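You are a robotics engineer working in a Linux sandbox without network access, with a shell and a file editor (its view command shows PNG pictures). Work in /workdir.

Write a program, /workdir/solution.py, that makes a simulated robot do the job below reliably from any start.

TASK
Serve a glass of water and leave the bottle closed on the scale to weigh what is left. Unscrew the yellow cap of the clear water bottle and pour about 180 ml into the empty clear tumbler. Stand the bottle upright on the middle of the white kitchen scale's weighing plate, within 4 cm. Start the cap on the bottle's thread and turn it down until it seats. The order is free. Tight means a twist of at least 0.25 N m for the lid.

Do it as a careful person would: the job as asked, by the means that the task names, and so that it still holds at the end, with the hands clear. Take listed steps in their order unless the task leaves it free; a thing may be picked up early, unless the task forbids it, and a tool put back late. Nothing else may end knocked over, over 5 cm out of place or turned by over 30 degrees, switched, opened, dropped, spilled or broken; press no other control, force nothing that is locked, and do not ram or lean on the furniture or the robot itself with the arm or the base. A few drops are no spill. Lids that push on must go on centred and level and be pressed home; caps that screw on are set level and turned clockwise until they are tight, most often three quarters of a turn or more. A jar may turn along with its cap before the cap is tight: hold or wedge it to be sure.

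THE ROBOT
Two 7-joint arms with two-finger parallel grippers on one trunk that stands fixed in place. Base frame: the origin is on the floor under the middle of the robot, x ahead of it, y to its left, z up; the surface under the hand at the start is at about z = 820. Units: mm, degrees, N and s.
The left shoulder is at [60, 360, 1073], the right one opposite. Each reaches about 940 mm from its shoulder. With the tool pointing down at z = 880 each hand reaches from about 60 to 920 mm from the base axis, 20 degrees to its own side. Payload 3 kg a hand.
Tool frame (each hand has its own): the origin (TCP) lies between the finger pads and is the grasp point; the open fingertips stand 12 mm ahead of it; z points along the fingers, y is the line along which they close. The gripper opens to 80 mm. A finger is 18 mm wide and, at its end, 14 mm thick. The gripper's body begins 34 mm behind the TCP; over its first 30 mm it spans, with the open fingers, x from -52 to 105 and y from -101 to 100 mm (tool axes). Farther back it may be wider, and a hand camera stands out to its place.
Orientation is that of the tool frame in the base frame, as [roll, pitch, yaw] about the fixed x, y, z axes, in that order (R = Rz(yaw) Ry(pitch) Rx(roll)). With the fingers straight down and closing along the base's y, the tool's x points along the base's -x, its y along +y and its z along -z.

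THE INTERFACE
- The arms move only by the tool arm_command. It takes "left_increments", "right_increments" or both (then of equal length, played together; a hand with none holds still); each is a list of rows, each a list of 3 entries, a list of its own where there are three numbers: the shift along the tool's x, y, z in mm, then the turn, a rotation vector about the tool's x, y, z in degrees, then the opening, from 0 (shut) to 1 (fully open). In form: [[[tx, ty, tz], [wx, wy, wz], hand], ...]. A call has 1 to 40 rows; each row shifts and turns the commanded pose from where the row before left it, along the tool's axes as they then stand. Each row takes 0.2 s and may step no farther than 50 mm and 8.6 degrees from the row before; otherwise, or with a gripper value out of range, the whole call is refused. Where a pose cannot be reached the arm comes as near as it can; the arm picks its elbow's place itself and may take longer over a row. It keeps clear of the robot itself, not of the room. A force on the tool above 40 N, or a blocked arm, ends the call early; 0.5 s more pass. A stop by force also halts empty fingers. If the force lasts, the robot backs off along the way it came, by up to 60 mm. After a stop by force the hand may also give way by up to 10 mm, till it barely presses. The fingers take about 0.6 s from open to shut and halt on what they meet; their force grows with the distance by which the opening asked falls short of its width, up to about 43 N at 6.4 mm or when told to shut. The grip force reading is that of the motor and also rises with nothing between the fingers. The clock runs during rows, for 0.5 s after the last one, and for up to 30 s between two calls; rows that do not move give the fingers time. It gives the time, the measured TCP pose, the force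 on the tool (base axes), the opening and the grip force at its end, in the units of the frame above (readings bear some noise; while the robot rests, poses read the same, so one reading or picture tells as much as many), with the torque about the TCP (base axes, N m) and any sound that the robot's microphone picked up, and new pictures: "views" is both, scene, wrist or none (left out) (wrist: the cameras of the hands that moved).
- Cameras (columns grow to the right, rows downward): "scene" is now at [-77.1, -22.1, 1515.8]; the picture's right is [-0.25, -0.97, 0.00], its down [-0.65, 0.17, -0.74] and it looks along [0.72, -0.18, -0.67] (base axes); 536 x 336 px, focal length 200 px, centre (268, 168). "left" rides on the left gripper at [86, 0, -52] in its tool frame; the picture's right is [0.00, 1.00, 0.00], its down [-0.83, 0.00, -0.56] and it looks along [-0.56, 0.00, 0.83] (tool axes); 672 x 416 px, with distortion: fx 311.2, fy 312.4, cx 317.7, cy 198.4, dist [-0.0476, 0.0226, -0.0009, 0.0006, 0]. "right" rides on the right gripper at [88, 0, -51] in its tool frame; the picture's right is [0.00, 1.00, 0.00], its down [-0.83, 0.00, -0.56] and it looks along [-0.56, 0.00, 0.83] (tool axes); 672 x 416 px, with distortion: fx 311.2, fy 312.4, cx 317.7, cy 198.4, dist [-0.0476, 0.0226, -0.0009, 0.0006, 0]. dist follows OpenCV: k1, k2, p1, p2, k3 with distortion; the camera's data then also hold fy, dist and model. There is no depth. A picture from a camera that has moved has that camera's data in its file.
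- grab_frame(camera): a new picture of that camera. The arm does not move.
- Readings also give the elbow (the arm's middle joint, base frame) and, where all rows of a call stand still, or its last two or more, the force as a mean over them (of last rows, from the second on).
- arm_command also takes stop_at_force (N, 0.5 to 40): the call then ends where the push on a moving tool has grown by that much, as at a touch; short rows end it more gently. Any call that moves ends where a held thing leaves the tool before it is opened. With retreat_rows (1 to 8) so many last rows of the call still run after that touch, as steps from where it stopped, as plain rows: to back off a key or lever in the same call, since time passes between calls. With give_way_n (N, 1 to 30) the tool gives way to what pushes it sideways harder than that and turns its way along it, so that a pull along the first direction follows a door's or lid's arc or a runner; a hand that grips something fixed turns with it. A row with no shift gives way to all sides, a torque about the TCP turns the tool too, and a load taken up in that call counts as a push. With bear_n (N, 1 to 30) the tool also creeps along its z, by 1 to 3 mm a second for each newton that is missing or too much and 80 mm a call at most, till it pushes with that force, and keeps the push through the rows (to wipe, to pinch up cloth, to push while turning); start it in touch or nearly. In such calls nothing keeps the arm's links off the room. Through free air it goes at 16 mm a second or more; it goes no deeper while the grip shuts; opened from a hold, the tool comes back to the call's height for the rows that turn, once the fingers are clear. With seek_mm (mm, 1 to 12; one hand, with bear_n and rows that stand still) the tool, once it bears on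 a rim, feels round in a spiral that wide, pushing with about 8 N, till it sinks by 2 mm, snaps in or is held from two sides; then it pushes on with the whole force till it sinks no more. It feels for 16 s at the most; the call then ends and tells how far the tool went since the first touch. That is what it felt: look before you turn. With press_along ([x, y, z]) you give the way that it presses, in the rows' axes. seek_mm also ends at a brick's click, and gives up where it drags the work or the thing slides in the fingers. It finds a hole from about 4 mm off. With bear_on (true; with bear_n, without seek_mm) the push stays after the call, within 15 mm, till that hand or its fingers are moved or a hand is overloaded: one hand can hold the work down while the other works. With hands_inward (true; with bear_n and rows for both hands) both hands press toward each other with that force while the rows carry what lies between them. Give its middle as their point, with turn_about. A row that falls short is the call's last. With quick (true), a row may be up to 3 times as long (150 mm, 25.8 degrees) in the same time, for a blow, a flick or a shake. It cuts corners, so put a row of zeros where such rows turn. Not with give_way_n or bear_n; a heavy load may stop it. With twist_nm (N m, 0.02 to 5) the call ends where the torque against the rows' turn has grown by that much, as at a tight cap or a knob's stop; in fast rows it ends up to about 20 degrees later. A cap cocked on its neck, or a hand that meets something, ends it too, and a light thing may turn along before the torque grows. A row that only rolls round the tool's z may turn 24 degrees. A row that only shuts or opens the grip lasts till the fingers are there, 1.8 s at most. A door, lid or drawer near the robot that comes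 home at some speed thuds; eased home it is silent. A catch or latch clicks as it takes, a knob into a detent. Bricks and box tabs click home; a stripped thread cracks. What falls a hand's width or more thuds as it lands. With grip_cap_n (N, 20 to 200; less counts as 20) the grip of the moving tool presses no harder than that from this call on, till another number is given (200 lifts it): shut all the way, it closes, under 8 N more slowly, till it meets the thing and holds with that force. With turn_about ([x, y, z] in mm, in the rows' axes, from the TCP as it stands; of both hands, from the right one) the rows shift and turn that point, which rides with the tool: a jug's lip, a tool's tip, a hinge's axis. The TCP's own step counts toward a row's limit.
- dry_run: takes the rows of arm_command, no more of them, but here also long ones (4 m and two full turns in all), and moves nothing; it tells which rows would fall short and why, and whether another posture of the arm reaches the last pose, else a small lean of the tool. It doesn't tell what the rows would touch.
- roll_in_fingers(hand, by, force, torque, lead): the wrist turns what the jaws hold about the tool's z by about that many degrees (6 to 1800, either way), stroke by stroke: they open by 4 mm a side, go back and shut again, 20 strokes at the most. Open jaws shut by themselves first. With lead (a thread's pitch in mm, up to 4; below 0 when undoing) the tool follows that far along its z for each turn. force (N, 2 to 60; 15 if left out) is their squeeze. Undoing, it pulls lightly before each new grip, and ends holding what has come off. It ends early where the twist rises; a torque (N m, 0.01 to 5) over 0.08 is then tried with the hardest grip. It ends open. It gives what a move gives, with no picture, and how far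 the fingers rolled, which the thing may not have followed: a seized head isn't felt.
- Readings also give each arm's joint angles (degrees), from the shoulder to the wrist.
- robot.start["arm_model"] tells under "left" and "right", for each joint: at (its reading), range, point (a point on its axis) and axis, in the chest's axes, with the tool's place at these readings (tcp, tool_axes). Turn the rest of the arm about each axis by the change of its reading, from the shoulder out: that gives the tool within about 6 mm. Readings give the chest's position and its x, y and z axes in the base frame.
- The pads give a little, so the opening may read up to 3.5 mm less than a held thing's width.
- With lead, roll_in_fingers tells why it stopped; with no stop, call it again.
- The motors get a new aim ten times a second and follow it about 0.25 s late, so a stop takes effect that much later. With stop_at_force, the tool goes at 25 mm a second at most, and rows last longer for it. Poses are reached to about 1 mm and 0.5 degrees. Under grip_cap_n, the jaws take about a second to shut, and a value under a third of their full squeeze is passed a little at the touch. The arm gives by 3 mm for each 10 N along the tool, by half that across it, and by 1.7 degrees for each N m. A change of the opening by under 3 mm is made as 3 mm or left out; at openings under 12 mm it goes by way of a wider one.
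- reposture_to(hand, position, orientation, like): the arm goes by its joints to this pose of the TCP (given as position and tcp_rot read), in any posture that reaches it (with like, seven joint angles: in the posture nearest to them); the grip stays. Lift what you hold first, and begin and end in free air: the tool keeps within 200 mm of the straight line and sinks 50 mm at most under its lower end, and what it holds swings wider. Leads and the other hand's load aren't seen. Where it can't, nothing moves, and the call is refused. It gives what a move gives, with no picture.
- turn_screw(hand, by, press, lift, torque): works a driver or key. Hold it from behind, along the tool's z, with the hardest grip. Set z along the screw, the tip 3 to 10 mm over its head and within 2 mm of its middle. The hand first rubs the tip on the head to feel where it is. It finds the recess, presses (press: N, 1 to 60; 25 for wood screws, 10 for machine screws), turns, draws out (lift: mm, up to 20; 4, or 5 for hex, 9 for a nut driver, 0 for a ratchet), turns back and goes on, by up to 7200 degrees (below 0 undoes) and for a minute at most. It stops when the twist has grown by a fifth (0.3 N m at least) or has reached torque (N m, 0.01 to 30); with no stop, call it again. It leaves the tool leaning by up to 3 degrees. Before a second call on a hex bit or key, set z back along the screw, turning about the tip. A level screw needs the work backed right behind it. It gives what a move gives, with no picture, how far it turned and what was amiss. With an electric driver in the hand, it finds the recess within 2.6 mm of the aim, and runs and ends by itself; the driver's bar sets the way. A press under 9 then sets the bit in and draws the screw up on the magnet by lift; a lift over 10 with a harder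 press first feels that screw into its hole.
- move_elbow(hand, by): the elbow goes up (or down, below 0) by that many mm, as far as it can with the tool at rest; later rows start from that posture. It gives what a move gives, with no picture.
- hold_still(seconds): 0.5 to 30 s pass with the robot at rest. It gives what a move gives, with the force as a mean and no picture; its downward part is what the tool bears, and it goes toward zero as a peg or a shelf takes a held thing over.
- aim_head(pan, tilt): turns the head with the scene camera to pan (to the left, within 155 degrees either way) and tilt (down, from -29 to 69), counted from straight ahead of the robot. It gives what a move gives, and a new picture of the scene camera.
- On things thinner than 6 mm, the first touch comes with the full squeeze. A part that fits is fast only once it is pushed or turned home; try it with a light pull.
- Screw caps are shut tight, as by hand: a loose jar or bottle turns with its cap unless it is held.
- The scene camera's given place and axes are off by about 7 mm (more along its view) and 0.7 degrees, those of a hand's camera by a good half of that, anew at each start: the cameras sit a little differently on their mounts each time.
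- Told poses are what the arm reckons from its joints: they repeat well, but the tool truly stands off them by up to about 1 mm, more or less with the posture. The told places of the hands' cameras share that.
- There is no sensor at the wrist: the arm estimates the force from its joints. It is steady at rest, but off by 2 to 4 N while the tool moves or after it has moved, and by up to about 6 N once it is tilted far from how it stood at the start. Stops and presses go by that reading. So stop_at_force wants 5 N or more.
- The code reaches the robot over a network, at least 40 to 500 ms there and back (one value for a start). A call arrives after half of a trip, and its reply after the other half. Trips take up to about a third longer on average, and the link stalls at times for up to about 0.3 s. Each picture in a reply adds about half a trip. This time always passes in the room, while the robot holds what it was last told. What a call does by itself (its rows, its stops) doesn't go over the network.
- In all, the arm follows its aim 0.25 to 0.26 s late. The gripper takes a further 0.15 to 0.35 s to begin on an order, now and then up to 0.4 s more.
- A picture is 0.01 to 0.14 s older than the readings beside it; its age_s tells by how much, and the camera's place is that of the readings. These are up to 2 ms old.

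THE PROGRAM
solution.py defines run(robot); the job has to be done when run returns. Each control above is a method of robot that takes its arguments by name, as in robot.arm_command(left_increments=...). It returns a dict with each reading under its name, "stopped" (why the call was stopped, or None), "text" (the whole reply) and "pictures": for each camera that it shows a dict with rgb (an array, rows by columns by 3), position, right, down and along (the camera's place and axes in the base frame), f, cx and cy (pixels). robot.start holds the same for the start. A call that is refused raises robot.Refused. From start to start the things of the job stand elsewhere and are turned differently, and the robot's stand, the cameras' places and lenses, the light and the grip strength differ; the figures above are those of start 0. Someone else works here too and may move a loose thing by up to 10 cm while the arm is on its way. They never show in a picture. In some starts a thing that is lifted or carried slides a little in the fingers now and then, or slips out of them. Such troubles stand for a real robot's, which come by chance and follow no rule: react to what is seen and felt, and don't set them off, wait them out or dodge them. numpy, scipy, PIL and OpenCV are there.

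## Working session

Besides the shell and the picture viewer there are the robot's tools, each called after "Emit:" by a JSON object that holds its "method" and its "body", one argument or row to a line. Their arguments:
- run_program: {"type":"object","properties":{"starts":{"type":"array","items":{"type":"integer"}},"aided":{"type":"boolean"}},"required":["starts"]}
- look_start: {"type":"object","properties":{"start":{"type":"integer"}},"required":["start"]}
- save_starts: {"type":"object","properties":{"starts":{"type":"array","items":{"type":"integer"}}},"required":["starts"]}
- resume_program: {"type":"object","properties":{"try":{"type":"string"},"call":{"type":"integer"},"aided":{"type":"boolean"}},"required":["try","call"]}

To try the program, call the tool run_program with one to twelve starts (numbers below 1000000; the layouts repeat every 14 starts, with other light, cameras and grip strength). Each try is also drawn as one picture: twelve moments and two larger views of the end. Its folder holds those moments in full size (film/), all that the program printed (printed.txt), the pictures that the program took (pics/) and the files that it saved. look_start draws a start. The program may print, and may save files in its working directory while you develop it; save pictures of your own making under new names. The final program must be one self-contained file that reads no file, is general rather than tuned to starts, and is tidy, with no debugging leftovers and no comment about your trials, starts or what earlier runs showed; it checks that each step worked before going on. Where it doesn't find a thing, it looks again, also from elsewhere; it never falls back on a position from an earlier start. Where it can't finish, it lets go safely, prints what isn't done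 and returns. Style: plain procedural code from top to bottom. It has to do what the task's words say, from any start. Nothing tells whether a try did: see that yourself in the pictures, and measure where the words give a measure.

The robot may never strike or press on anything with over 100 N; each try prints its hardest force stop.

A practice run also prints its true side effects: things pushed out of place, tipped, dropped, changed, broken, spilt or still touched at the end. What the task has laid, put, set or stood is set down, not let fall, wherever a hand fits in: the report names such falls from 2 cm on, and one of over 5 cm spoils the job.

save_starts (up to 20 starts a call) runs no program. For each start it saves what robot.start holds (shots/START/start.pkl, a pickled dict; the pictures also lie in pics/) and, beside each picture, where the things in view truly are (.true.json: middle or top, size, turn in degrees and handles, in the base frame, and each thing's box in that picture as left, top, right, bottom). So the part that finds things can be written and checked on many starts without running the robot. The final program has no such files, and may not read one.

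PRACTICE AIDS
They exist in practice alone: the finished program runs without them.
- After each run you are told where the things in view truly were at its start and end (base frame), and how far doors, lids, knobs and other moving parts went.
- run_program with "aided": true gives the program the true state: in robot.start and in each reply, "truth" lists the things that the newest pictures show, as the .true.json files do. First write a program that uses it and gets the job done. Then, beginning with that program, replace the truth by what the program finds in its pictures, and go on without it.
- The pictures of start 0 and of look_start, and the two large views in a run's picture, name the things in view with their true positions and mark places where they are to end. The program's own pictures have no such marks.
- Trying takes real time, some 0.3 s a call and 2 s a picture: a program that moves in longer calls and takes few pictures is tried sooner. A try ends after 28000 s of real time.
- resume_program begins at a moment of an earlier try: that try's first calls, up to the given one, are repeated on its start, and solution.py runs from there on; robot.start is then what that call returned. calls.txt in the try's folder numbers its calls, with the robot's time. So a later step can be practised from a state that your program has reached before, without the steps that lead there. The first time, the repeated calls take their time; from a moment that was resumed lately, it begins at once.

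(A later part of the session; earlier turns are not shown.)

```bash
cd /workdir && wc -l src/* && cat src/a_head.py src/b_vision.py
```

```text
  129 src/a_head.py
  212 src/b_vision.py
   73 src/c_motion.py
   75 src/d_plan.py
  454 src/e_steps.py
  943 total
"""Pour a glass of water and leave the bottle, closed, on the kitchen scale.

The left hand holds the bottle from the side and pours. The right hand works the cap and
lends its camera. The scale's own display tells how much there is and how much was poured.
Units: mm, degrees, N, grams. A pose is a pair (position, rotation matrix).
"""
from itertools import product
from types import SimpleNamespace

import cv2
import numpy as np
from scipy.optimize import least_squares
from scipy.spatial.transform import Rotation

UP = np.array([0.0, 0.0, 1.0])
SHOULDER = {"left": np.array([60.0, 360.0, 1073.0]), "right": np.array([60.0, -360.0, 1073.0])}

# The things. Heights on the bottle count from its foot.
TABLE, TABLE_EDGE = 820.0, 555.0
PLATE = TABLE + 18
RIM, RIM_RADIUS = TABLE + 91, 39.0
COLLAR, SPRAY_TOP, SPRAY_RADIUS = TABLE + 205, TABLE + 275, 62.0
RING, MOUTH, CAP_GRIP = 199.0, 213.0, 214.0
LEAD = 4.0
SERVING, CAP_WEIGHT = 180, 6

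# The tilt at which the open bottle stops running, by what it then weighs.
WEIGHTS = (60, 115, 155, 190, 227, 259, 300, 355, 407, 460, 500)
TILTS = (99, 94.5, 92.2, 90.3, 88.2, 86.4, 84.7, 82.2, 79.1, 74.5, 66)
DRY_TILT = 55

# The display's figures from 0 to 9: rows of ink values.
FIGURES = (
    "00022100 02688730 05854871 18710593 28600495 39600495 39600495 38710494 27821693 04976971 01577620",
    "00145200 03699400 16679400 12159300 00059300 00059400 00059400 00059300 02269521 16789874 03444443",
    "01234210 14888851 27744783 13201684 00003883 00037841 01478411 13773001 37852111 49988774 25566653",
    "00244200 15888850 38734882 13201782 00034861 00179830 00035871 12100594 48511694 17977972 02566520",
    "00013420 00037851 00268961 01476861 03654861 15623861 48524872 59878996 24346974 00013862 00002431",
    "02333320 27988762 27832220 28710000 38867630 38977982 13211595 00000496 36512695 27977972 02577520",
    "00356410 04888861 27832661 39511110 49767630 49855871 49600593 39500593 17722782 04877850 00244300",
    "13334432 27888984 12234783 00003861 00016830 00048500 00278300 00497100 01595000 01694000 01452000",
    "00244200 05888850 28844882 28711782 16844861 03899830 17855871 49500594 49611694 27977972 02566520",
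    "00344200 05877840 28722771 39500593 39500694 17855894 03676794 01111593 16623872 16888840 01465300")

# Openings that hold a thing, yet don't shut on the neck should it slip. The thin bottle is
# squeezed with moderate force: pads that sink into its wall cling to it.
ON_BOTTLE, ON_CAP, SQUEEZE = 50 / 80, 22 / 80, 30

# Where the left hand takes the bottle; the heights of the carried foot, the pouring hand and
# the watching camera.
POUR_GRIP, CARRY_GRIP, TOP_GRIP = 95.0, 115.0, 209.0
CARRY_LEVEL, POUR_LEVEL, LOOKOUT = RIM + 38, RIM + 53, RIM + 350


class Trouble(Exception):
    """The job can't go on; the message says why."""


class Slipped(Trouble):
    """The bottle has left the fingers."""


# ---------------------------------------------------------------- geometry

def turned(axis, degrees):
    return Rotation.from_rotvec(np.multiply(axis, degrees), degrees=True).as_matrix()


def heading(vector):
    return np.degrees(np.arctan2(vector[1], vector[0]))


def sideways(azimuth):
    """Fingers level along the azimuth, camera on top."""
    return turned(UP, azimuth) @ [[0, 0, 1], [0, -1, 0], [1, 0, 0]]


def downward(azimuth):
    """Fingers straight down, camera looking along the azimuth."""
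    return turned(UP, azimuth) @ np.diag([-1.0, 1.0, -1.0])


def aimed(eye, target):
    """The pose that puts a hand's camera at the eye and aims it at the target."""
    sight = np.subtract(target, eye)
    dip = np.degrees(np.arctan2(-sight[2], np.hypot(*sight[:2])))
    rotation = downward(heading(sight)) @ turned([0, 1, 0], dip - 56)
    return eye - rotation @ [87, 0, -52], rotation


def circle(radius, z, count=48):
    a = np.linspace(0, 2 * np.pi, count, endpoint=False)
    return np.column_stack([radius * np.cos(a), radius * np.sin(a), np.full(count, z)])


def block(*spans):
    return np.array(list(product(*(np.linspace(a, b, 2 + int(b - a) // 20) for a, b in spans))))


def between(a, b, count):
    """So many poses in even steps from a to b, b included."""
    turn = Rotation.from_matrix(a[1].T @ b[1]).as_rotvec(degrees=True)
    return [(a[0] + (b[0] - a[0]) * k / count, a[1] @ turned(turn, k / count))
            for k in range(1, count + 1)]


def raised(pose, height):
    return pose[0] + UP * height, pose[1]


def apart(a, b):
    return np.hypot(*np.subtract(a[:2], b[:2]))


READY = np.array([560.0, 210.0, 1180.0]), sideways(20) @ turned([0, 1, 0], -15)
READY_JOINTS = [16, 39, 4, 103, -132, 58, -29]

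RING_SHAPE = np.vstack([circle(15.1, 197), circle(15.1, 200.5)])
CAP_SHAPE = np.vstack([circle(15.1, 197), circle(15.5, 203), circle(15.5, 214), circle(14, 216)])
BOTTLE_SHAPE = np.vstack([circle(32, z, 12) for z in (0, 45, 90, 133)] + [circle(15, MOUTH, 12)])
HAND_SHAPE = np.vstack([
    block((-9, 9), (40, 56), (-34, 12)), block((-9, 9), (-56, -40), (-34, 12)),
    block((-32, 32), (-102, 102), (-100, -34)), block((32, 105), (-18, 18), (-72, -34)),
    block((-46, 46), (-46, 90), (-155, -100)), block((-55, 55), (-55, 55), (-330, -155))])
FOREARM_SHAPE = np.vstack([circle(52, z, 12) for z in (0, 40, 80, 120)] + [block((40, 200), (-40, 40), (60, 110))])
HELD_CAP_SHAPE = np.vstack([circle(16, 13), circle(16, 2), circle(14, 0)])
PADS = np.array([[0.4, -44.3, 2.2], [0.4, 45.1, 2.2]])


# ---------------------------------------------------------------- pictures

def project(cam, points):
    """Pixels of points in the base frame; points far out of sight land off the picture."""
    d = points - cam["position"]
    depth = np.maximum(d @ cam["along"], 1.0)
    x, y = d @ cam["right"] / depth, d @ cam["down"] / depth
    k1, k2, p1, p2, k3 = cam["dist"]
    r2 = np.minimum(x * x + y * y, 4.0)
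    gain = 1 + r2 * (k1 + r2 * (k2 + r2 * k3))
    u = x * gain + 2 * p1 * x * y + p2 * (r2 + 2 * x * x)
    v = y * gain + p1 * (r2 + 2 * y * y) + 2 * p2 * x * y
    return np.stack([cam["cx"] + cam["f"] * u, cam["cy"] + cam["fy"] * v], -1)


def on_plane(cam, pixel, point, normal=UP):
    """Where a pixel's ray meets the plane through the point."""
    lens = np.array([[cam["f"], 0, cam["cx"]], [0, cam["fy"], cam["cy"]], [0, 0, 1]])
    x, y = cv2.undistortPoints(np.array([[pixel]], float), lens, np.array(cam["dist"], float))[0, 0]
    ray = cam["along"] + x * cam["right"] + y * cam["down"]
    return cam["position"] + ray * ((point - cam["position"]) @ normal) / (ray @ normal)


def sample(cam, image, points):
    """The image's values at a two-dimensional array of points in the base frame."""
    pixels = project(cam, points).astype(np.float32)
    return cv2.remap(image.astype(np.float32), pixels[..., 0], pixels[..., 1], cv2.INTER_LINEAR)


def table_grid(z, step):
    x, y = np.meshgrid(np.arange(500, 1040, step), np.arange(-440, 640, step), indexing="ij")
    return np.stack([x, y, np.full(x.shape, z)], -1)


def blur(image, sigma):
    return cv2.GaussianBlur(image, (0, 0), sigma)


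def morph(image, operation, size):
    disc = cv2.getStructuringElement(cv2.MORPH_ELLIPSE, (size, size))
    return cv2.morphologyEx(image.astype(np.float32), operation, disc)


def blobs(mask, least):
    """The (column, row) pixels of each connected patch, the largest first."""
    count, labels, stats, _ = cv2.connectedComponentsWithStats(mask.astype(np.uint8))
    patches = [np.argwhere(labels == k)[:, ::-1] for k in range(1, count) if stats[k, 4] >= least]
    return sorted(patches, key=len, reverse=True)


def developed(picture, mount):
    """The picture with its colour cast and its camera's mounting error taken out."""
    image = picture["rgb"].astype(np.float32) + 1
    grey = image.mean(2)
    white = np.median(image[grey >= np.median(grey)], axis=0)
    return {**remounted(picture, mount), "image": image / white}


def remounted(cam, mount):
    axes = np.column_stack([cam["right"], cam["down"], cam["along"]])
    right, down, along = (axes @ turned(mount[3:], 1)).T
    return {**cam, "position": cam["position"] + axes @ mount[:3],
            "right": right, "down": down, "along": along}


def mounting_error(picture, pose):
    """Shift and turn of a hand's camera, from where its open finger pads appear."""
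    image = blur(developed(picture, np.zeros(6))["image"], 0.8)
    seen = []
    for first, last in ((60, 300), (340, 630)):
        part = image[230:, first:last]
        light = part.max(2)
        dark = light < 0.55 * np.percentile(light, 4) + 0.45 * np.median(light)
        mask = dark & (part[..., 1] < 1.35 * part[..., 0])
        patches = blobs(morph(morph(mask, cv2.MORPH_CLOSE, 3), cv2.MORPH_OPEN, 13), 500)
        if not patches:
            return np.zeros(6)
        seen.append(patches[0].mean(0) + [first, 230])
    pads = pose[0] + PADS @ pose[1].T
    spread = [2.5, 2.5, 5, 0.25, 0.25, 0.25]
    return least_squares(
        lambda m: np.r_[2 * (project(remounted(picture, m), pads) - seen).ravel(), m / spread],
        np.zeros(6)).x


def yellow_patches(cam):
    """The yellow things in a picture, but for the sponge, which is known by its green top."""
    r, g, b = blur(cam["image"], 0.6).transpose(2, 0, 1)
    tint = (1 - b / r) * ((g > 0.55 * r) & (g < 0.94 * r) & (r > 0.2))
    peak = morph(tint, cv2.MORPH_DILATE, 21)
    by_green = morph(morph(g > 1.25 * r, cv2.MORPH_OPEN, 3) * (g > 1.15 * b), cv2.MORPH_DILATE, 9)
    patches = blobs(morph((tint > 0.6 * peak) & (peak > 0.42), cv2.MORPH_CLOSE, 5), 30)
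    return [patch for patch in patches if by_green[patch[:, 1], patch[:, 0]].mean() < 0.08]


def greenness(cam):
    r, g, b = blur(cam["image"], 0.9).transpose(2, 0, 1)
    return 1 - (r + b) / (2 * g)


def find_bottle(cam, level, capped):
    """The foot of the bottle that stands on this level, or None.

    It is known by the outline of its yellow cap or, when open, by the near side of the yellow
    ring on its neck.
    """
    shape = CAP_SHAPE if capped else RING_SHAPE
    best, least = None, 2.0 if capped else 0.9
    for patch in yellow_patches(cam):
        foot = on_plane(cam, patch.mean(0), UP * level + shape.mean(0)) - shape.mean(0)
        cut = patch.min() < 2 or (patch.max(0) + 3 > cam["image"].shape[1::-1]).any()
        if cut or not 520 < foot[0] < 1020:
            continue
        near = heading(project(cam, foot + UP * (RING - 10)) - project(cam, foot + UP * RING))
        angles = np.radians(near + (np.arange(0, 360, 20) if capped else np.arange(-80, 81, 16)))
        ways = np.array([np.cos(angles), np.sin(angles)])
        reach = (patch @ ways).max(0) + 0.3
        fit = least_squares(lambda d: (project(cam, shape + foot + [*d, 0]) @ ways).max(0) - reach, [0, 0])
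        foot = foot + [*fit.x, 0]
        mm_per_pixel = abs((foot + UP * RING - cam["position"]) @ cam["along"]) / cam["f"]
        misfit = np.sqrt(np.mean(fit.fun ** 2)) * mm_per_pixel
        if misfit < least:
            best, least = foot, misfit
    return best


def find_mouth(cam, pose, expected, capped):
    """The middle of the held bottle's mouth in the left tool's frame, by the yellow on its neck."""
    below = MOUTH - (CAP_SHAPE if capped else RING_SHAPE)[:, 2].mean()
    for patch in yellow_patches(cam):
        place = on_plane(cam, (patch.min(0) + patch.max(0)) / 2, pose[0], pose[1][:, 1])
        width = np.ptp(patch, axis=0).max() * np.linalg.norm(place - cam["position"]) / cam["f"]
        mouth = (place - pose[0]) @ pose[1] + [below, 0, 0]
        if 20 < width < 45 and np.allclose(mouth, expected, atol=[45, 1, 30], rtol=0):
            return mouth
    return None


def find_held_cap(cam, pose):
    """How far the cap has shifted in the right fingers, in the tool's frame, or None."""
    r, _, b = blur(cam["image"], 0.8).transpose(2, 0, 1)
    mask = (r - b > np.maximum(0.45 * morph(r - b, cv2.MORPH_DILATE, 7), 0.05)) & (b < 0.7 * r)
    patches = blobs(morph(morph(mask, cv2.MORPH_CLOSE, 5), cv2.MORPH_OPEN, 41), 3000)
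    if not patches:
        return None
    angles = np.radians(np.r_[30:151:10, 210:331:10])
    ways = np.array([np.cos(angles), np.sin(angles)])
    reach = (patches[0] @ ways).max(0)
    return least_squares(
        lambda d: (project(cam, pose[0] + (HELD_CAP_SHAPE + d) @ pose[1].T) @ ways).max(0) - reach,
        np.zeros(3), loss="soft_l1").x * [1, 0, 1]


def find_tumbler(cam):
    """The middle of the tumbler's rim, which shows as a thin dark circle, or None."""
    ridges = morph(np.log(blur(cam["image"].mean(2), 0.8)), cv2.MORPH_BLACKHAT, 9)
    grid = table_grid(RIM, 2)
    radius = np.hypot(*np.mgrid[-50:51:2, -50:51:2]) - RIM_RADIUS
    on, beside = abs(radius) < 1.5, abs(abs(radius) - 8) < 2
    score = cv2.filter2D(sample(cam, np.tanh(ridges / 0.12), grid), -1, on / on.sum() - beside / beside.sum())
    if score.max() < 0.5:
        return None
    return grid[np.unravel_index(score.argmax(), score.shape)]


def find_scale(cam):
    """The middle of the display and the scale's rotation, or None.

    The display is a pale green field with the dark tare button to its right.
    """
    grid = table_grid(PLATE, 1)
    green = sample(cam, greenness(cam), grid)
    grey = blur(sample(cam, cam["image"].mean(2), grid), 1)
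    field = morph(morph((green > 0.045) & (green < 0.2), cv2.MORPH_OPEN, 3), cv2.MORPH_CLOSE, 11)
    dark = morph(grey < 0.6 * morph(grey, cv2.MORPH_CLOSE, 31), cv2.MORPH_CLOSE, 7)
    buttons = [patch.mean(0) for patch in blobs(dark, 150) if np.ptp(patch, axis=0).max() < 25]
    for patch in blobs(field, 900):
        middle, sides, _ = cv2.minAreaRect(patch.astype(np.float32))
        for button in buttons:
            if np.allclose(sorted(sides), [24, 60], atol=7) and abs(apart(button, middle) - 55) < 5:
                display = grid[0, 0] + [middle[1], middle[0], 0]
                return display, turned(UP, heading((button - middle)[::-1]) + 90)
    return None


def read_weight(cam):
    """The grams on the scale's display, or None."""
    scale = find_scale(cam)
    if scale is None:
        return None
    figures = [cv2.resize(np.array([list(row) for row in rows.split()], np.float32), (32, 44)) for rows in FIGURES]
    across, down = (np.mgrid[-4:36, -4:48].transpose(0, 2, 1) + 0.5) * 11 / 32
    for left_edges in ((25.6, 14.6, 3.6), (20.1, 9.1)):
        scores = []
        for edge in left_edges:
            cell = scale[0] + np.stack([9.9 - down, edge - across, 0 * down], -1) @ scale[1].T
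            ink = -sample(cam, cam["image"][..., 1], cell)
            scores.append([cv2.matchTemplate(ink, figure, cv2.TM_CCOEFF_NORMED).max() for figure in figures])
        print("   OCR", np.argmax(scores, 1), (100 * np.sort(scores, 1)[:, :-3:-1]).round().tolist())  # debug
        if np.max(scores, 1).min() > 0.8:
            return int("".join(map(str, np.argmax(scores, 1))))
    return None


def find_spray(cams):
    """The spray bottle's axis: where all the views see green at the height of its collar."""
    grid = table_grid(COLLAR, 3)
    green = np.all([sample(cam, morph(greenness(cam) > 0.3, cv2.MORPH_DILATE, 5), grid) > 0.5
                    for cam in cams], axis=0)
    return np.median(grid[green], axis=0) if green.sum() > 10 else None
```

```bash
cd /workdir && cat src/c_motion.py src/d_plan.py
```

```text
# ---------------------------------------------------------------- the robot

def pose_of(bot, hand):
    rotation = Rotation.from_euler("xyz", bot.now[hand + "_tcp_rot"], degrees=True)
    return np.array(bot.now[hand + "_position"]), rotation.as_matrix()


def holds(bot, hand):
    return 4 < bot.now[hand + "_gripper_width"] - 80 * bot.opening[hand] < 15


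def rows_along(bot, hand, path, step, turn):
    rows, last = [], pose_of(bot, hand)
    for goal in path:
        angle = np.degrees(Rotation.from_matrix(last[1].T @ goal[1]).magnitude())
        count = int(np.ceil(max(np.linalg.norm(goal[0] - last[0]) / step, angle / turn, 1)))
        for pose in between(last, goal, count):
            spin = Rotation.from_matrix(last[1].T @ pose[1]).as_rotvec(degrees=True)
            rows.append([((pose[0] - last[0]) @ last[1]).tolist(), spin.tolist(), bot.opening[hand]])
            last = pose
    return rows


def play(bot, hand, rows, **options):
    """Run the rows; returns why they were stopped, or None."""
    for first in range(0, len(rows), 40):
        had_bottle = holds(bot, "left")
        bot.now = bot.robot.arm_command(**{hand + "_increments": rows[first:first + 40]}, **options)
        if had_bottle and (not holds(bot, "left") or hand == "left" and "left the tool" in bot.now["text"]):
            raise Slipped("the bottle slipped out of the fingers")
        if bot.now["stopped"]:
            break
    return bot.now["stopped"]


def move(bot, hand, path, step=45, turn=8):
    """Go through free air along the poses."""
    stopped = play(bot, hand, rows_along(bot, hand, path, step, turn))
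    if stopped or np.linalg.norm(pose_of(bot, hand)[0] - path[-1][0]) > 12:
        raise Trouble(f"the {hand} hand did not get where it should ({stopped})")


def feel(bot, hand, goal, force, step=3):
    """Creep toward the pose; tells whether something was met on the way."""
    return bool(play(bot, hand, rows_along(bot, hand, [goal], step, 2), stop_at_force=force))


def reachable(bot, hand, path):
    reply = bot.robot.dry_run(**{hand + "_increments": rows_along(bot, hand, path, 2000, 120)})
    return "short" not in reply["text"]


def roll(bot, degrees, step=22, lead=0.0, **options):
    """Turn the right hand clockwise about its fingers, advancing by the lead each turn."""
    count = int(abs(degrees) / step) + 1
    row = [[0, 0, lead * degrees / count / 360], [0, 0, degrees / count], bot.opening["right"]]
    return play(bot, "right", [row] * count, **options)


def wrist_angle(bot):
    return bot.now["right_joint angles"][6]


def grip(bot, hand, opening):
    bot.opening[hand] = opening
    bot.now = bot.robot.arm_command(
        **{hand + "_increments": [[[0, 0, 0], [0, 0, 0], opening]]}, grip_cap_n=SQUEEZE if hand == "left" else 200)


def look(bot, hand):
    return developed(bot.robot.grab_frame(camera=hand)["pictures"][hand], bot.mount[hand])


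# ---------------------------------------------------------------- ways for the left hand

def beside(foot, azimuth, height, back=0):
    """The left hand's pose at a height on the bottle, drawn back from the grasp by so much."""
    rotation = sideways(azimuth)
    return foot + UP * height - rotation[:, 2] * (3 + back), rotation


def over_glass(rim, azimuth, tilt, mouth, level=POUR_LEVEL):
    """The pose that pours with the lip a little short of the glass's middle."""
    rotation = sideways(azimuth)
    place = rim - rotation @ [0, mouth[0] + 8, mouth[2]]
    return np.array([*place[:2], level]), rotation @ turned(UP, tilt)


def forearm(pose):
    """Points on the left wrist and forearm, which bulge out behind the hand, to its left and below."""
    upper_arm, lower_arm, ahead = 327, 393, pose[1][:, 2]
    hub = joint = pose[0] - 207 * ahead
    for _ in range(2):
        span = SHOULDER["left"] - joint
        reach = np.linalg.norm(span)
        bend = np.arccos(min((lower_arm ** 2 + reach ** 2 - upper_arm ** 2) / (2 * lower_arm * reach), 1))
        rise = np.arcsin(span[2] / reach) + bend + np.radians(12)
        arm = turned(UP, heading(span)) @ [np.cos(rise), 0, np.sin(rise)]
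        axis = np.cross(arm, ahead) / np.linalg.norm(np.cross(arm, ahead))
        joint = hub + 88 * np.cross(ahead, axis)
    return joint + FOREARM_SHAPE @ [arm, np.cross(axis, arm), axis]


def clearance(bot, seen, path, shape):
    """The least gap between the left arm, with a shape on its hand, and the glass or the spray bottle.

    A way that takes the forearm down among the low things on the table has none.
    """
    ends = [pose_of(bot, "left"), *path]
    poses = [pose for a, b in zip(ends, path) for pose in between(a, b, 2 + int(apart(a[0], b[0]) / 50))]
    arm = np.vstack([forearm(pose) for pose in poses])
    points = np.vstack([arm] + [place + shape @ rotation.T for place, rotation in poses])
    gap = 0 if ((arm[:, 0] > TABLE_EDGE) & (arm[:, 2] < TABLE + 35)).any() else np.inf
    for axis, radius, top in ((seen.glass, RIM_RADIUS + 1, RIM + 1), (seen.spray, SPRAY_RADIUS, SPRAY_TOP)):
        if axis is not None:
            out = np.stack([np.hypot(*(points - axis)[:, :2].T) - radius, points[:, 2] - top])
            gap = min(gap, (np.hypot(*np.maximum(out, 0)) + np.minimum(out.max(0), 0)).min())
    return gap


def azimuths(place):
    """Finger directions for the left hand at a place, each with its cost.

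    The wrist can't point the fingers straight away from the shoulder; it works best a little
    to the left of that.
    """
    easiest = heading(place - SHOULDER["left"]) + 28
    return [(easiest + off, abs(off) / 4) for off in range(-10, 61, 5)]


def choose(bot, seen, options, shape):
    """Of the options (cost, path, result), the result of the best that is clear and in reach."""
    gaps = [clearance(bot, seen, path, shape) for _, path, _ in options]
    for gap, (_, path, result) in sorted(zip(gaps, options), key=lambda o: o[1][0] - min(o[0], 30)):
        if gap > 3 and reachable(bot, "left", path):
            print("   CHOSE", result, round(gap, 1))  # debug
            return result
    raise Trouble("the left hand has no clear way")


def hand_with_bottle(seen):
    return np.vstack([HAND_SHAPE, (BOTTLE_SHAPE - UP * MOUTH) @ sideways(0) + seen.mouth])


def grip_height(seen):
    return MOUTH - seen.mouth[0]
```

```bash
cd /workdir && cat src/e_steps.py; cat dev/mk.sh dev/sum.sh dev/wrap.py dev/ed.py dev/exp.sh
```

```text
# ---------------------------------------------------------------- looking around

def lookouts(bot, target):
    """The right hand's poses from which its camera sees a place past the left arm."""
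    for swing, distance in ((55, 280), (35, 300), (15, 280), (45, 420), (0, 400)):
        away = turned(UP, heading(target - SHOULDER["right"]) + swing)[:, 0]
        view = aimed(np.array([*(target - away * distance)[:2], LOOKOUT]), target)
        if reachable(bot, "right", [view]):
            yield view


def search(bot, find, target, what):
    """Look at a place with the right hand's camera, from one side after another."""
    for view in lookouts(bot, target):
        if apart(pose_of(bot, "right")[0], view[0]) > 10:
            move(bot, "right", [view])
        found = find(look(bot, "right"))
        print("   SEEN", what, found)  # debug
        if found is not None:
            return found
    raise Trouble(f"the {what} is not to be seen")


def first_found(find, cams):
    return next((found for found in map(find, cams) if found is not None), None)


def plate_middle(seen):
    display, facing = seen.scale
    return display + facing @ [103, 0, 0]


def park(bot, seen):
    """The right hand waits beside the scale, out of the left hand's way."""
    for view in lookouts(bot, seen.scale[0] + UP * 60):
        return move(bot, "right", [view])


def spot_bottle(seen, cam):
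    """The foot of the bottle that stands on the plate or on the table, or None."""
    display, facing = seen.scale
    for level in (PLATE, TABLE):
        foot = find_bottle(cam, level, not seen.open)
        if foot is not None and (abs((foot - display) @ facing - [85, 0, 0]) < [115, 95, 50]).all() == (level == PLATE):
            return foot
    return None


def search_bottle(bot, seen):
    return search(bot, lambda cam: spot_bottle(seen, cam), seen.bottle + UP * MOUTH, "bottle")


def look_again(bot, seen):
    """Note where the bottle and the glass stand now."""
    cam = look(bot, "left")
    glass, foot = find_tumbler(cam), spot_bottle(seen, cam)
    print("   SEEN bottle", foot, "glass", glass)  # debug
    if glass is not None and apart(glass, seen.glass) > 10:
        seen.glass = glass
    seen.bottle = search_bottle(bot, seen) if foot is None else foot


def survey(bot, seen):
    """Turn the left hand sideways and find the scale, the bottle, the glass and the spray bottle."""
    cams = [developed(bot.robot.start["pictures"][hand], bot.mount[hand]) for hand in ("right", "left")]
    move(bot, "right", [aimed(np.array([520, -130, 1280]), [800, 150, 900])])
    bot.now = bot.robot.reposture_to(
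        hand="left", position=READY[0].tolist(), like=READY_JOINTS,
        orientation=Rotation.from_matrix(READY[1]).as_euler("xyz", degrees=True).tolist())
    cams = [look(bot, "left"), look(bot, "right"), *cams]
    seen.spray = find_spray(cams[:2])
    for what, find in (("scale", find_scale), ("bottle", lambda cam: spot_bottle(seen, cam)), ("glass", find_tumbler)):
        found = first_found(find, cams)
        setattr(seen, what, search(bot, find, np.array([770, 0, RIM]), what) if found is None else found)
    print("   SEEN", seen.bottle, seen.glass, plate_middle(seen), seen.spray)  # debug


# ---------------------------------------------------------------- the bottle

def take_bottle(bot, seen, grips):
    """Take the standing bottle from the side, at the first of the heights that has a good way."""
    for _ in range(6):
        foot, glass = seen.bottle, seen.glass
        azimuth, height = choose(bot, seen, [
            (cost + 22 * rank,
             [beside(foot, azimuth, 255, 70), beside(foot, azimuth, height, 60), beside(foot, azimuth, height)],
             (azimuth, height))
            for rank, height in enumerate(grips) for azimuth, cost in azimuths(foot)], HAND_SHAPE)
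        for level in (255, max(height, 170)):
            move(bot, "left", [beside(seen.bottle, azimuth, level, 70)])
            look_again(bot, seen)
            if max(apart(seen.bottle, foot), apart(seen.glass, glass)) > 15:
                break
        else:
            move(bot, "left", [beside(seen.bottle, azimuth, height, 60)], step=30)
            move(bot, "left", [beside(seen.bottle, azimuth, height)], step=20)
            grip(bot, "left", ON_CAP if height == TOP_GRIP else ON_BOTTLE)
            if holds(bot, "left"):
                seen.mouth = np.array([MOUTH - height, 0, 3])
                return
            draw_back(bot)
        move(bot, "left", [beside(foot, azimuth, 255, 70)])
    raise Trouble("the bottle could not be taken")


def draw_back(bot, by=60):
    if bot.opening["left"] < 1:
        grip(bot, "left", 1)
    place, rotation = pose_of(bot, "left")
    move(bot, "left", [(place - rotation[:, 2] * by, rotation)], step=20)


def check_grip(bot, seen):
    """See how the lifted bottle sits in the fingers, and lift it by what it has slid."""
    pose = pose_of(bot, "left")
    seen.mouth = search(bot, lambda cam: find_mouth(cam, pose, seen.mouth, not seen.open),
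                        pose[0] + pose[1] @ seen.mouth, "bottle's neck")
    sunk = CARRY_LEVEL + grip_height(seen) - pose[0][2]
    if sunk > 5:
        move(bot, "left", [raised(pose, sunk)], step=25)


def lift_bottle(bot, seen):
    """Lift the bottle higher than the glass."""
    start = pose_of(bot, "left")
    move(bot, "left", [raised(start, 12)], step=6)
    move(bot, "left", [raised(start, CARRY_LEVEL - seen.bottle[2])], step=25)
    if grip_height(seen) != TOP_GRIP:
        check_grip(bot, seen)


def set_down(bot, seen, foot):
    """Lower the held bottle till it stands on this place."""
    azimuth, height = heading(pose_of(bot, "left")[1][:, 2]), grip_height(seen)
    if pose_of(bot, "left")[0][2] > foot[2] + height + 45:
        move(bot, "left", [beside(foot, azimuth, height + 45)], step=25)
    for _ in range(4):
        before = pose_of(bot, "left")[0][2]
        if not feel(bot, "left", beside(foot, azimuth, height - 15), 5):
            break
        reached = pose_of(bot, "left")[0][2]
        if reached < foot[2] + height + 6 or before - reached < 3:
            seen.bottle = foot
            return
    raise Trouble("the bottle did not come to stand")


def stand_on_scale(bot, seen):
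    """Carry the lifted bottle over the plate's middle and set it down."""
    height = grip_height(seen)
    park(bot, seen)
    for _ in range(4):
        middle = plate_middle(seen)
        nearer = turned(UP, heading(SHOULDER["left"] - middle))[:, 0]
        foot, azimuth = choose(bot, seen, [
            (cost + off, [beside(foot, azimuth, height + CARRY_LEVEL - PLATE), beside(foot, azimuth, height),
                          beside(foot, azimuth, height, 60), beside(foot, azimuth, 155, 180)], (foot, azimuth))
            for off in (0, 20) for foot in [middle + nearer * off] for azimuth, cost in azimuths(foot)],
            hand_with_bottle(seen))
        move(bot, "left", [beside(foot, azimuth, height + CARRY_LEVEL - PLATE)], step=35)
        seen.scale = search(bot, find_scale, seen.scale[0] + UP * 60, "scale")
        if apart(plate_middle(seen), middle) < 10:
            return set_down(bot, seen, foot)
    raise Trouble("the scale does not stay in its place")


def leave_bottle(bot, seen):
    """Let go of the bottle and step back; tells whether it stands on the plate's middle."""
    held, opening = pose_of(bot, "left"), bot.opening["left"]
    for _ in range(4):
        draw_back(bot, 25)
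        seen.bottle = search_bottle(bot, seen)
        if (seen.bottle - held[0]) @ held[1][:, 2] > -14:
            break
        move(bot, "left", [held], step=8)
        grip(bot, "left", opening)
    else:
        raise Trouble("the bottle clings to the fingers")
    draw_back(bot, 35)
    move(bot, "left", [beside(seen.bottle, heading(held[1][:, 2]), 155, 180)], step=35)
    seen.bottle, seen.scale = search_bottle(bot, seen), find_scale(look(bot, "left")) or seen.scale
    print("   OFF", apart(seen.bottle, plate_middle(seen)))  # debug
    return apart(seen.bottle, plate_middle(seen)) < 30


def weigh(bot, seen):
    """What the scale shows, less the cap's weight."""
    azimuth = heading(pose_of(bot, "left")[1][:, 2])
    for height, back in ((160, 150), (190, 200), (155, 180)):
        grams = read_weight(look(bot, "left"))
        if grams is not None:
            break
        move(bot, "left", [beside(seen.bottle, azimuth, height, back)], step=35)
    else:
        grams = search(bot, read_weight, seen.scale[0], "weight")
    print("   WEIGHT", grams)  # debug
    return grams if seen.open else grams - CAP_WEIGHT


def bring_to_scale(bot, seen, tilts=None):
    """Take the bottle to the scale, by way of the glass if tilts are given."""
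    for _ in range(5):
        try:
            if not holds(bot, "left"):
                take_bottle(bot, seen, (POUR_GRIP, CARRY_GRIP) if seen.open else (CARRY_GRIP, TOP_GRIP))
            lift_bottle(bot, seen)
            if tilts:
                pour(bot, seen, *tilts)
                tilts = None
            stand_on_scale(bot, seen)
        except Slipped:
            print("The bottle slipped out of the fingers; looking for it.")
            seen.bottle = np.array([*pose_of(bot, "left")[0][:2], seen.bottle[2]])
            draw_back(bot)
            continue
        if leave_bottle(bot, seen):
            return
    raise Trouble("the bottle could not be stood on the middle of the plate")


# ---------------------------------------------------------------- the water

def pour(bot, seen, first, last):
    """Tilt the bottle over the glass, slowly from the first tilt to the last, and let it run out."""

    def poses(azimuth, *tilts):
        high = CARRY_LEVEL + grip_height(seen)
        return [over_glass(seen.glass, azimuth, tilt, seen.mouth, high if tilt < DRY_TILT else POUR_LEVEL)
                for tilt in tilts]

    for _ in range(4):
        rim, height = seen.glass, grip_height(seen)
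        azimuth = choose(bot, seen, [(cost, poses(azimuth, 0, 30, DRY_TILT, last), azimuth)
                                     for azimuth, cost in azimuths(rim + [0, 128, 0])], hand_with_bottle(seen))
        move(bot, "left", poses(azimuth, 0), step=30)
        check_grip(bot, seen)
        seen.glass = search(bot, find_tumbler, rim + UP * 130, "glass")
        if max(apart(seen.glass, rim), grip_height(seen) - height) > 15:
            continue
        move(bot, "left", poses(azimuth, 0, 30, DRY_TILT), step=15, turn=5)
        glass = search(bot, find_tumbler, rim + UP * 130, "glass")
        in_place = apart(glass, seen.glass) < 10
        if in_place:
            move(bot, "left", poses(azimuth, first), step=10, turn=2.5)
            rows = rows_along(bot, "left", poses(azimuth, last), 5, 0.4)
            play(bot, "left", rows + [[[0, 0, 0], [0, 0, 0], ON_BOTTLE]] * 15)
            print("   TILT", np.degrees(np.arccos(pose_of(bot, "left")[1][2, 0])).round(2), "asked", last)  # debug
        move(bot, "left", poses(azimuth, DRY_TILT, 30, 0), step=15, turn=5)
        seen.glass = glass
        if in_place:
            return
    raise Trouble("the glass does not stay in its place")


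def serve(bot, seen, full):
    """Pour, weigh and top up till the glass has its serving; returns how much it has."""
    grams, error = full, 0
    for _ in range(4):
        now, then = np.interp([grams, full - SERVING], WEIGHTS, TILTS)
        bring_to_scale(bot, seen, (now + error - 4, then + error))
        grams = weigh(bot, seen)
        error = np.clip(then + error - np.interp(grams, WEIGHTS, TILTS), -2, 2)
        if full - grams > SERVING - 15:
            break
    return full - grams


# ---------------------------------------------------------------- the cap

def centre_over(bot, seen, azimuth, by):
    """Hover over the neck and measure it from two opposite sides, so that camera errors cancel.

    Returns the right hand's pose on a seated cap.
    """
    for _ in range(3):
        move(bot, "right", [(seen.bottle + UP * (CAP_GRIP + 45), downward(azimuth))])
        first = spot_bottle(seen, look(bot, "right"))
        roll(bot, by)
        second = spot_bottle(seen, look(bot, "right"))
        print("   SEEN neck", first, second)  # debug
        if first is not None and second is not None and apart(first, second) < 8:
            seen.bottle = (first + second) / 2
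            return seen.bottle + UP * CAP_GRIP, downward(azimuth - by)
        roll(bot, -by)
        azimuth += 10 * np.sign(by)
    raise Trouble("the bottle's neck is not to be seen")


def comes_off(bot):
    """Pull lightly on the cap; where the thread still has it, the hand goes back."""
    start = pose_of(bot, "right")
    if not feel(bot, "right", raised(start, 14), 8):
        return True
    move(bot, "right", [start])
    return False


def take_cap(bot, place, wrist):
    """Take a fresh grip on the cap on the bottle, with the wrist turned to this angle."""
    grip(bot, "right", 0.6)
    move(bot, "right", [(place, pose_of(bot, "right")[1])], step=10)
    roll(bot, wrist - wrist_angle(bot))
    grip(bot, "right", ON_CAP)
    if not holds(bot, "right"):
        raise Trouble("the cap is not between the fingers")


def spot_cap(bot):
    place = find_held_cap(look(bot, "right"), pose_of(bot, "right"))
    print("   SEEN cap", place)  # debug
    if place is None or not holds(bot, "right"):
        raise Trouble("the cap is not in the fingers")
    return place


def leave_neck(bot):
    move(bot, "right", [raised(pose_of(bot, "right"), 35)], step=20)
    roll(bot, -55 - wrist_angle(bot))


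def unscrew(bot, seen):
    """Turn the cap off the held bottle and keep it in the right hand."""
    seat = centre_over(bot, seen, 85, 180)
    move(bot, "right", [raised(seat, 20)])
    for stroke in range(4):
        take_cap(bot, seat[0] + UP * stroke * LEAD * 300 / 360, 105)
        roll(bot, -30, step=5, lead=LEAD)
        roll(bot, -270, step=12, lead=LEAD)
        if comes_off(bot):
            seen.open = True
            move(bot, "right", [raised(pose_of(bot, "right"), 15)])
            seen.cap = spot_cap(bot)
            leave_neck(bot)
            return park(bot, seen)
    raise Trouble("the cap does not come off")


def start_cap(bot, seen):
    """Set the cap on the held bottle's neck and catch the thread.

    Returns the place of its seat, and how far it has shifted in the fingers since it came off.
    """
    for _ in range(5):
        place, rotation = centre_over(bot, seen, 28, -180)
        shift = spot_cap(bot) - [seen.cap[0], 0, 0]
        seat = place - rotation @ shift, rotation
        move(bot, "right", [raised(seat, 17)])
        feel(bot, "right", raised(seat, -3), 6, step=2)
        print("   TOUCH", pose_of(bot, "right")[0][2] - seat[0][2])  # debug
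        if pose_of(bot, "right")[0][2] > seat[0][2] + 7:
            play(bot, "right", [[[0, 0, 0], [0, 0, 0], ON_CAP]] * 5, bear_n=8, seek_mm=4)
            print("   TOUCH seek", pose_of(bot, "right")[0][2] - seat[0][2])  # debug
        else:
            play(bot, "right", [[[0, 0, 0.5], [0, 0, 0], ON_CAP]])
        if pose_of(bot, "right")[0][2] < seat[0][2] + 8:
            wrist = wrist_angle(bot)
            if roll(bot, 170, step=8, lead=LEAD, twist_nm=0.5, turn_about=shift.tolist()):
                roll(bot, wrist - 10 - wrist_angle(bot), step=8, lead=LEAD, turn_about=shift.tolist())
            if not comes_off(bot):
                seen.open = False
                return place, shift
        leave_neck(bot)
    raise Trouble("the cap does not start on the thread")


def screw_on(bot, seen):
    """Start the cap and turn it down till it resists the twist twice running."""
    place, shift = start_cap(bot, seen)
    for _ in range(4):
        if (roll(bot, 102 - wrist_angle(bot), step=4, lead=LEAD / 2, twist_nm=0.45, turn_about=shift.tolist())
                and roll(bot, 14, step=1.5, twist_nm=0.42, turn_about=shift.tolist())):
            grip(bot, "right", 0.6)
            leave_neck(bot)
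            return park(bot, seen)
        take_cap(bot, place + UP, -45)
        shift = np.zeros(3)
    raise Trouble("the cap does not get tight")


# ---------------------------------------------------------------- giving up

def free_right_hand(bot, seen):
    """Take the right hand up from the neck; it keeps the cap only if that is loose."""
    if not (holds(bot, "right") and seen.open):
        grip(bot, "right", 0.6)
    move(bot, "right", [raised(pose_of(bot, "right"), 45)], step=20)


def put_bottle_back(bot, seen):
    """Stand a held bottle where it last stood, and take the left hand away."""
    place, rotation = pose_of(bot, "left")
    if holds(bot, "left"):
        azimuth, high = heading(rotation[:, 2]), CARRY_LEVEL + grip_height(seen)
        if apart(place, seen.bottle) > 15:
            move(bot, "left", [(np.array([*place[:2], high]), sideways(azimuth)),
                               beside(seen.bottle, azimuth, high - seen.bottle[2])], step=20, turn=5)
        set_down(bot, seen, seen.bottle)
    draw_back(bot)
    place, rotation = pose_of(bot, "left")
    move(bot, "left", [(np.array([*place[:2], READY[0][2]]), rotation), READY])


def put_cap_away(bot, seen):
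    """Lay a loose cap that the right hand holds on a free part of the table."""
    if holds(bot, "right") and seen.open:
        things = [seen.bottle, seen.glass, plate_middle(seen)]
        spots = sorted(block((600, 800), (-100, 180), (TABLE + 16, TABLE + 16)),
                       key=lambda spot: -min(apart(spot, thing) for thing in things))
        paths = ([raised(low, 290), raised(low, 20), low] for spot in spots[:40] for low in [(spot, downward(45))])
        path = next((path for path in paths if reachable(bot, "right", path)), None)
        if path is None:
            raise Trouble("there is no free place for the cap")
        move(bot, "right", path, step=20)
        grip(bot, "right", 0.6)
        move(bot, "right", path[:1], step=30)


def let_go_safely(bot, seen):
    for step in (free_right_hand, put_bottle_back, put_cap_away):
        try:
            step(bot, seen)
        except (Trouble, bot.robot.Refused) as trouble:
            print(f"Could not let go: {trouble}.")


# ---------------------------------------------------------------- the job

def run(robot):
    bot = SimpleNamespace(robot=robot, now=robot.start, opening={"left": 1, "right": 1})
    bot.mount = {hand: mounting_error(robot.start["pictures"][hand], pose_of(bot, hand)) for hand in SHOULDER}
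    print("   MOUNT", {h: m.round(2).tolist() for h, m in bot.mount.items()})  # debug
    seen = SimpleNamespace(bottle=None, mouth=None, cap=None, open=False, glass=None, scale=None, spray=None)
    undone = ["pouring the water", "closing the bottle", "leaving it on the middle of the scale"]
    try:
        survey(bot, seen)
        bring_to_scale(bot, seen)
        full = weigh(bot, seen)
        take_bottle(bot, seen, (POUR_GRIP,))
        unscrew(bot, seen)
        served = serve(bot, seen, full)
        print(f"The glass holds {served} ml.")
        if abs(served - SERVING) < 25:
            undone.remove("pouring the water")
        take_bottle(bot, seen, (POUR_GRIP,))
        screw_on(bot, seen)
        undone.remove("closing the bottle")
        if not leave_bottle(bot, seen):
            bring_to_scale(bot, seen)
        undone.remove("leaving it on the middle of the scale")
        print(f"The closed bottle weighs {weigh(bot, seen) + CAP_WEIGHT} g.")
    except (Trouble, robot.Refused) as trouble:
        print(f"Stopped: {trouble}.")
        let_go_safely(bot, seen)
    print("Not done: " + "; ".join(undone) + "." if undone else "Done.")
#!/bin/bash
cd /workdir; cat src/[a-e]_*.py dev/wrap.py > solution.py
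#!/bin/bash
# usage: sum.sh runnumber [pattern]
cd /workdir; for d in runs/$1_*; do f=$(find $d -name log.txt | head -1); f=${f:-$d/printed.txt}; echo "== $d: $(grep -E "^[A-Z]|${2:-TILT|TOUCH|SEEN cap|OFF}" $f | cut -c1-100 | sed 's/^ *//' | sed -E 's/([0-9]\.[0-9])[0-9]+/\1/g' | tr '\n' ';' | sed 's/  */ /g')"; done


import time as _time
np.set_printoptions(precision=1, suppress=True, linewidth=200)
TRUTH = {}; JOINTS = False
import builtins as _b
_LOG = open('log.txt', 'w'); _SHORT = []
def print(*a):
    _b.print(*a, file=_LOG, flush=True)
    line = ' '.join(map(str, a))
    if line[:1].isalpha(): _b.print(line)
class Logged:
    def __init__(s, robot):
        s.r = robot; s.start = robot.start; s.Refused = robot.Refused; s.n = 0; s.w0 = _time.time(); s.truth(robot.start)
    def truth(s, r):
        t = r.get('truth') or []
        t = t.get('things', t) if isinstance(t, dict) else t
        for o in t:
            v = (o.get('centre') or o.get('top'), o.get('yaw'), o.get('tilt'))
            if o['name'] in ('water bottle', 'tumbler', 'lid', 'kitchen scale pan', 'spray bottle', 'sponge') and TRUTH.get(o['name']) != v:
                print('      TRUE', o['name'], *v)
            TRUTH[o['name']] = v
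    def __getattr__(s, name):
        f = getattr(s.r, name)
        def call(**k):
            r = f(**k); s.n += 1
            hand = k.get('hand') or k.get('camera') or ('left' if 'left_increments' in k else 'right')
            rows = k.get(hand + '_increments')
            opt = {a: b for a, b in k.items() if not a.endswith('increments') and a not in ('hand', 'camera', 'position', 'orientation', 'like')}
            line = '%3d %s %s %s %s' % (s.n, name.replace('arm_command', 'arm'), hand[0].upper(), len(rows) if rows else '', opt or '')
            if hand + '_position' in r:
                line += ' t%.1f w%d p%s e%s F%s M%s g%s q7 %s' % (r['t'], _time.time() - s.w0, r[hand + '_position'], r[hand + '_tcp_rot'], r[hand + '_contact_force'], r[hand + '_ft_torque'], [r['left_gripper_width'], r['right_gripper_width']], r[hand + '_joint angles'][6])
            if JOINTS and hand + '_position' in r: line += ' Q%s E%s' % (r[hand + '_joint angles'], r[hand + '_elbow'])
            print(line.replace(', ', ' '))
            if r.get('stopped'): print('      STOP', r['stopped'][:150])
            if name != 'grab_frame':
                ex = [l for l in r['text'].split('\n') if l and not l.startswith(('left_', 'right_', 't:', 'chest', 'head', 'left joints', 'right joints', 'stopped'))]
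                if ex: print('      TEXT', ' | '.join(ex)[:400])
            s.truth(r)
            return r
        return call
_run = run
def run(robot):
    _run(Logged(robot))
A, B, C, D, E = ('/workdir/src/' + n for n in ('a_head.py', 'b_vision.py', 'c_motion.py', 'd_plan.py', 'e_steps.py'))
def sub(path, old, new):
    s = open(path).read()
    assert s.count(old) == 1, (path, old, s.count(old))
    open(path, 'w').write(s.replace(old, new))
def cut(path, first, after, new):
    s = open(path).read()
    a, b = s.index(first), s.index(after)
    assert a < b
    open(path, 'w').write(s[:a] + new + s[b:])
#!/bin/bash
cd /workdir; cat src/[a-e]_*.py $1 dev/wrap.py > solution.py
```

```bash
cd /workdir && dev/sum.sh 022 "TILT|WEIGHT"; ls runs | tail -15; ls runs/022_start117
```

```text
== runs/022_start113: WEIGHT 427;TILT 87.3 asked 87.4;WEIGHT 250;The glass holds 171 ml.;WEIGHT 256;The closed bottle weighs 256 g.;Done.;
== runs/022_start114: WEIGHT 427;The bottle slipped out of the fingers; looking for it.;TILT 87.5 asked 87.4;WEIGHT 247;The glass holds 174 ml.;WEIGHT 253;The closed bottle weighs 253 g.;Done.;
== runs/022_start115: WEIGHT 427;TILT 87.3 asked 87.4;WEIGHT 249;The glass holds 172 ml.;WEIGHT 255;The closed bottle weighs 255 g.;Done.;
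== runs/022_start116: WEIGHT 427;TILT 87.4 asked 87.4;WEIGHT 246;The glass holds 175 ml.;WEIGHT 252;The closed bottle weighs 252 g.;Done.;
== runs/022_start117: WEIGHT 427;TILT 87.1 asked 87.4;WEIGHT 256;TILT 88.1 asked 88.2;WEIGHT 226;The glass holds 195 ml.;WEIGHT 232;The closed bottle weighs 232 g.;Done.;
== runs/022_start118: WEIGHT 427;TILT 87.0 asked 87.4;WEIGHT 258;TILT 88.2 asked 88.3;WEIGHT 227;The glass holds 194 ml.;WEIGHT 233;The closed bottle weighs 233 g.;Done.;
== runs/022_start119: WEIGHT 427;TILT 87.3 asked 87.4;WEIGHT 251;The glass holds 170 ml.;WEIGHT 257;The closed bottle weighs 257 g.;Done.;
== runs/022_start120: WEIGHT 427;TILT 87.6 asked 87.4;WEIGHT 241;The glass holds 180 ml.;WEIGHT 247;The closed bottle weighs 247 g.;Done.;
== runs/022_start121: WEIGHT 427;TILT 87.5 asked 87.4;WEIGHT 244;The glass holds 177 ml.;WEIGHT 250;The closed bottle weighs 250 g.;Done.;
== runs/022_start122: WEIGHT 427;TILT 87.6 asked 87.4;WEIGHT 247;The glass holds 174 ml.;WEIGHT 253;The closed bottle weighs 253 g.;Done.;
== runs/022_start123: WEIGHT 427;TILT 87.7 asked 87.4;WEIGHT 242;The glass holds 179 ml.;WEIGHT 248;The closed bottle weighs 248 g.;Done.;
== runs/022_start124: WEIGHT 427;TILT 87.6 asked 87.4;WEIGHT 247;The glass holds 174 ml.;WEIGHT 253;The closed bottle weighs 253 g.;Done.;
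018_start109
020_start100
021_start104
022_start113
022_start114
022_start115
022_start116
022_start117
022_start118
022_start119
022_start120
022_start121
022_start122
022_start123
022_start124
calls.txt
film
film.png
log.txt
pics
printed.txt
solution.py
```

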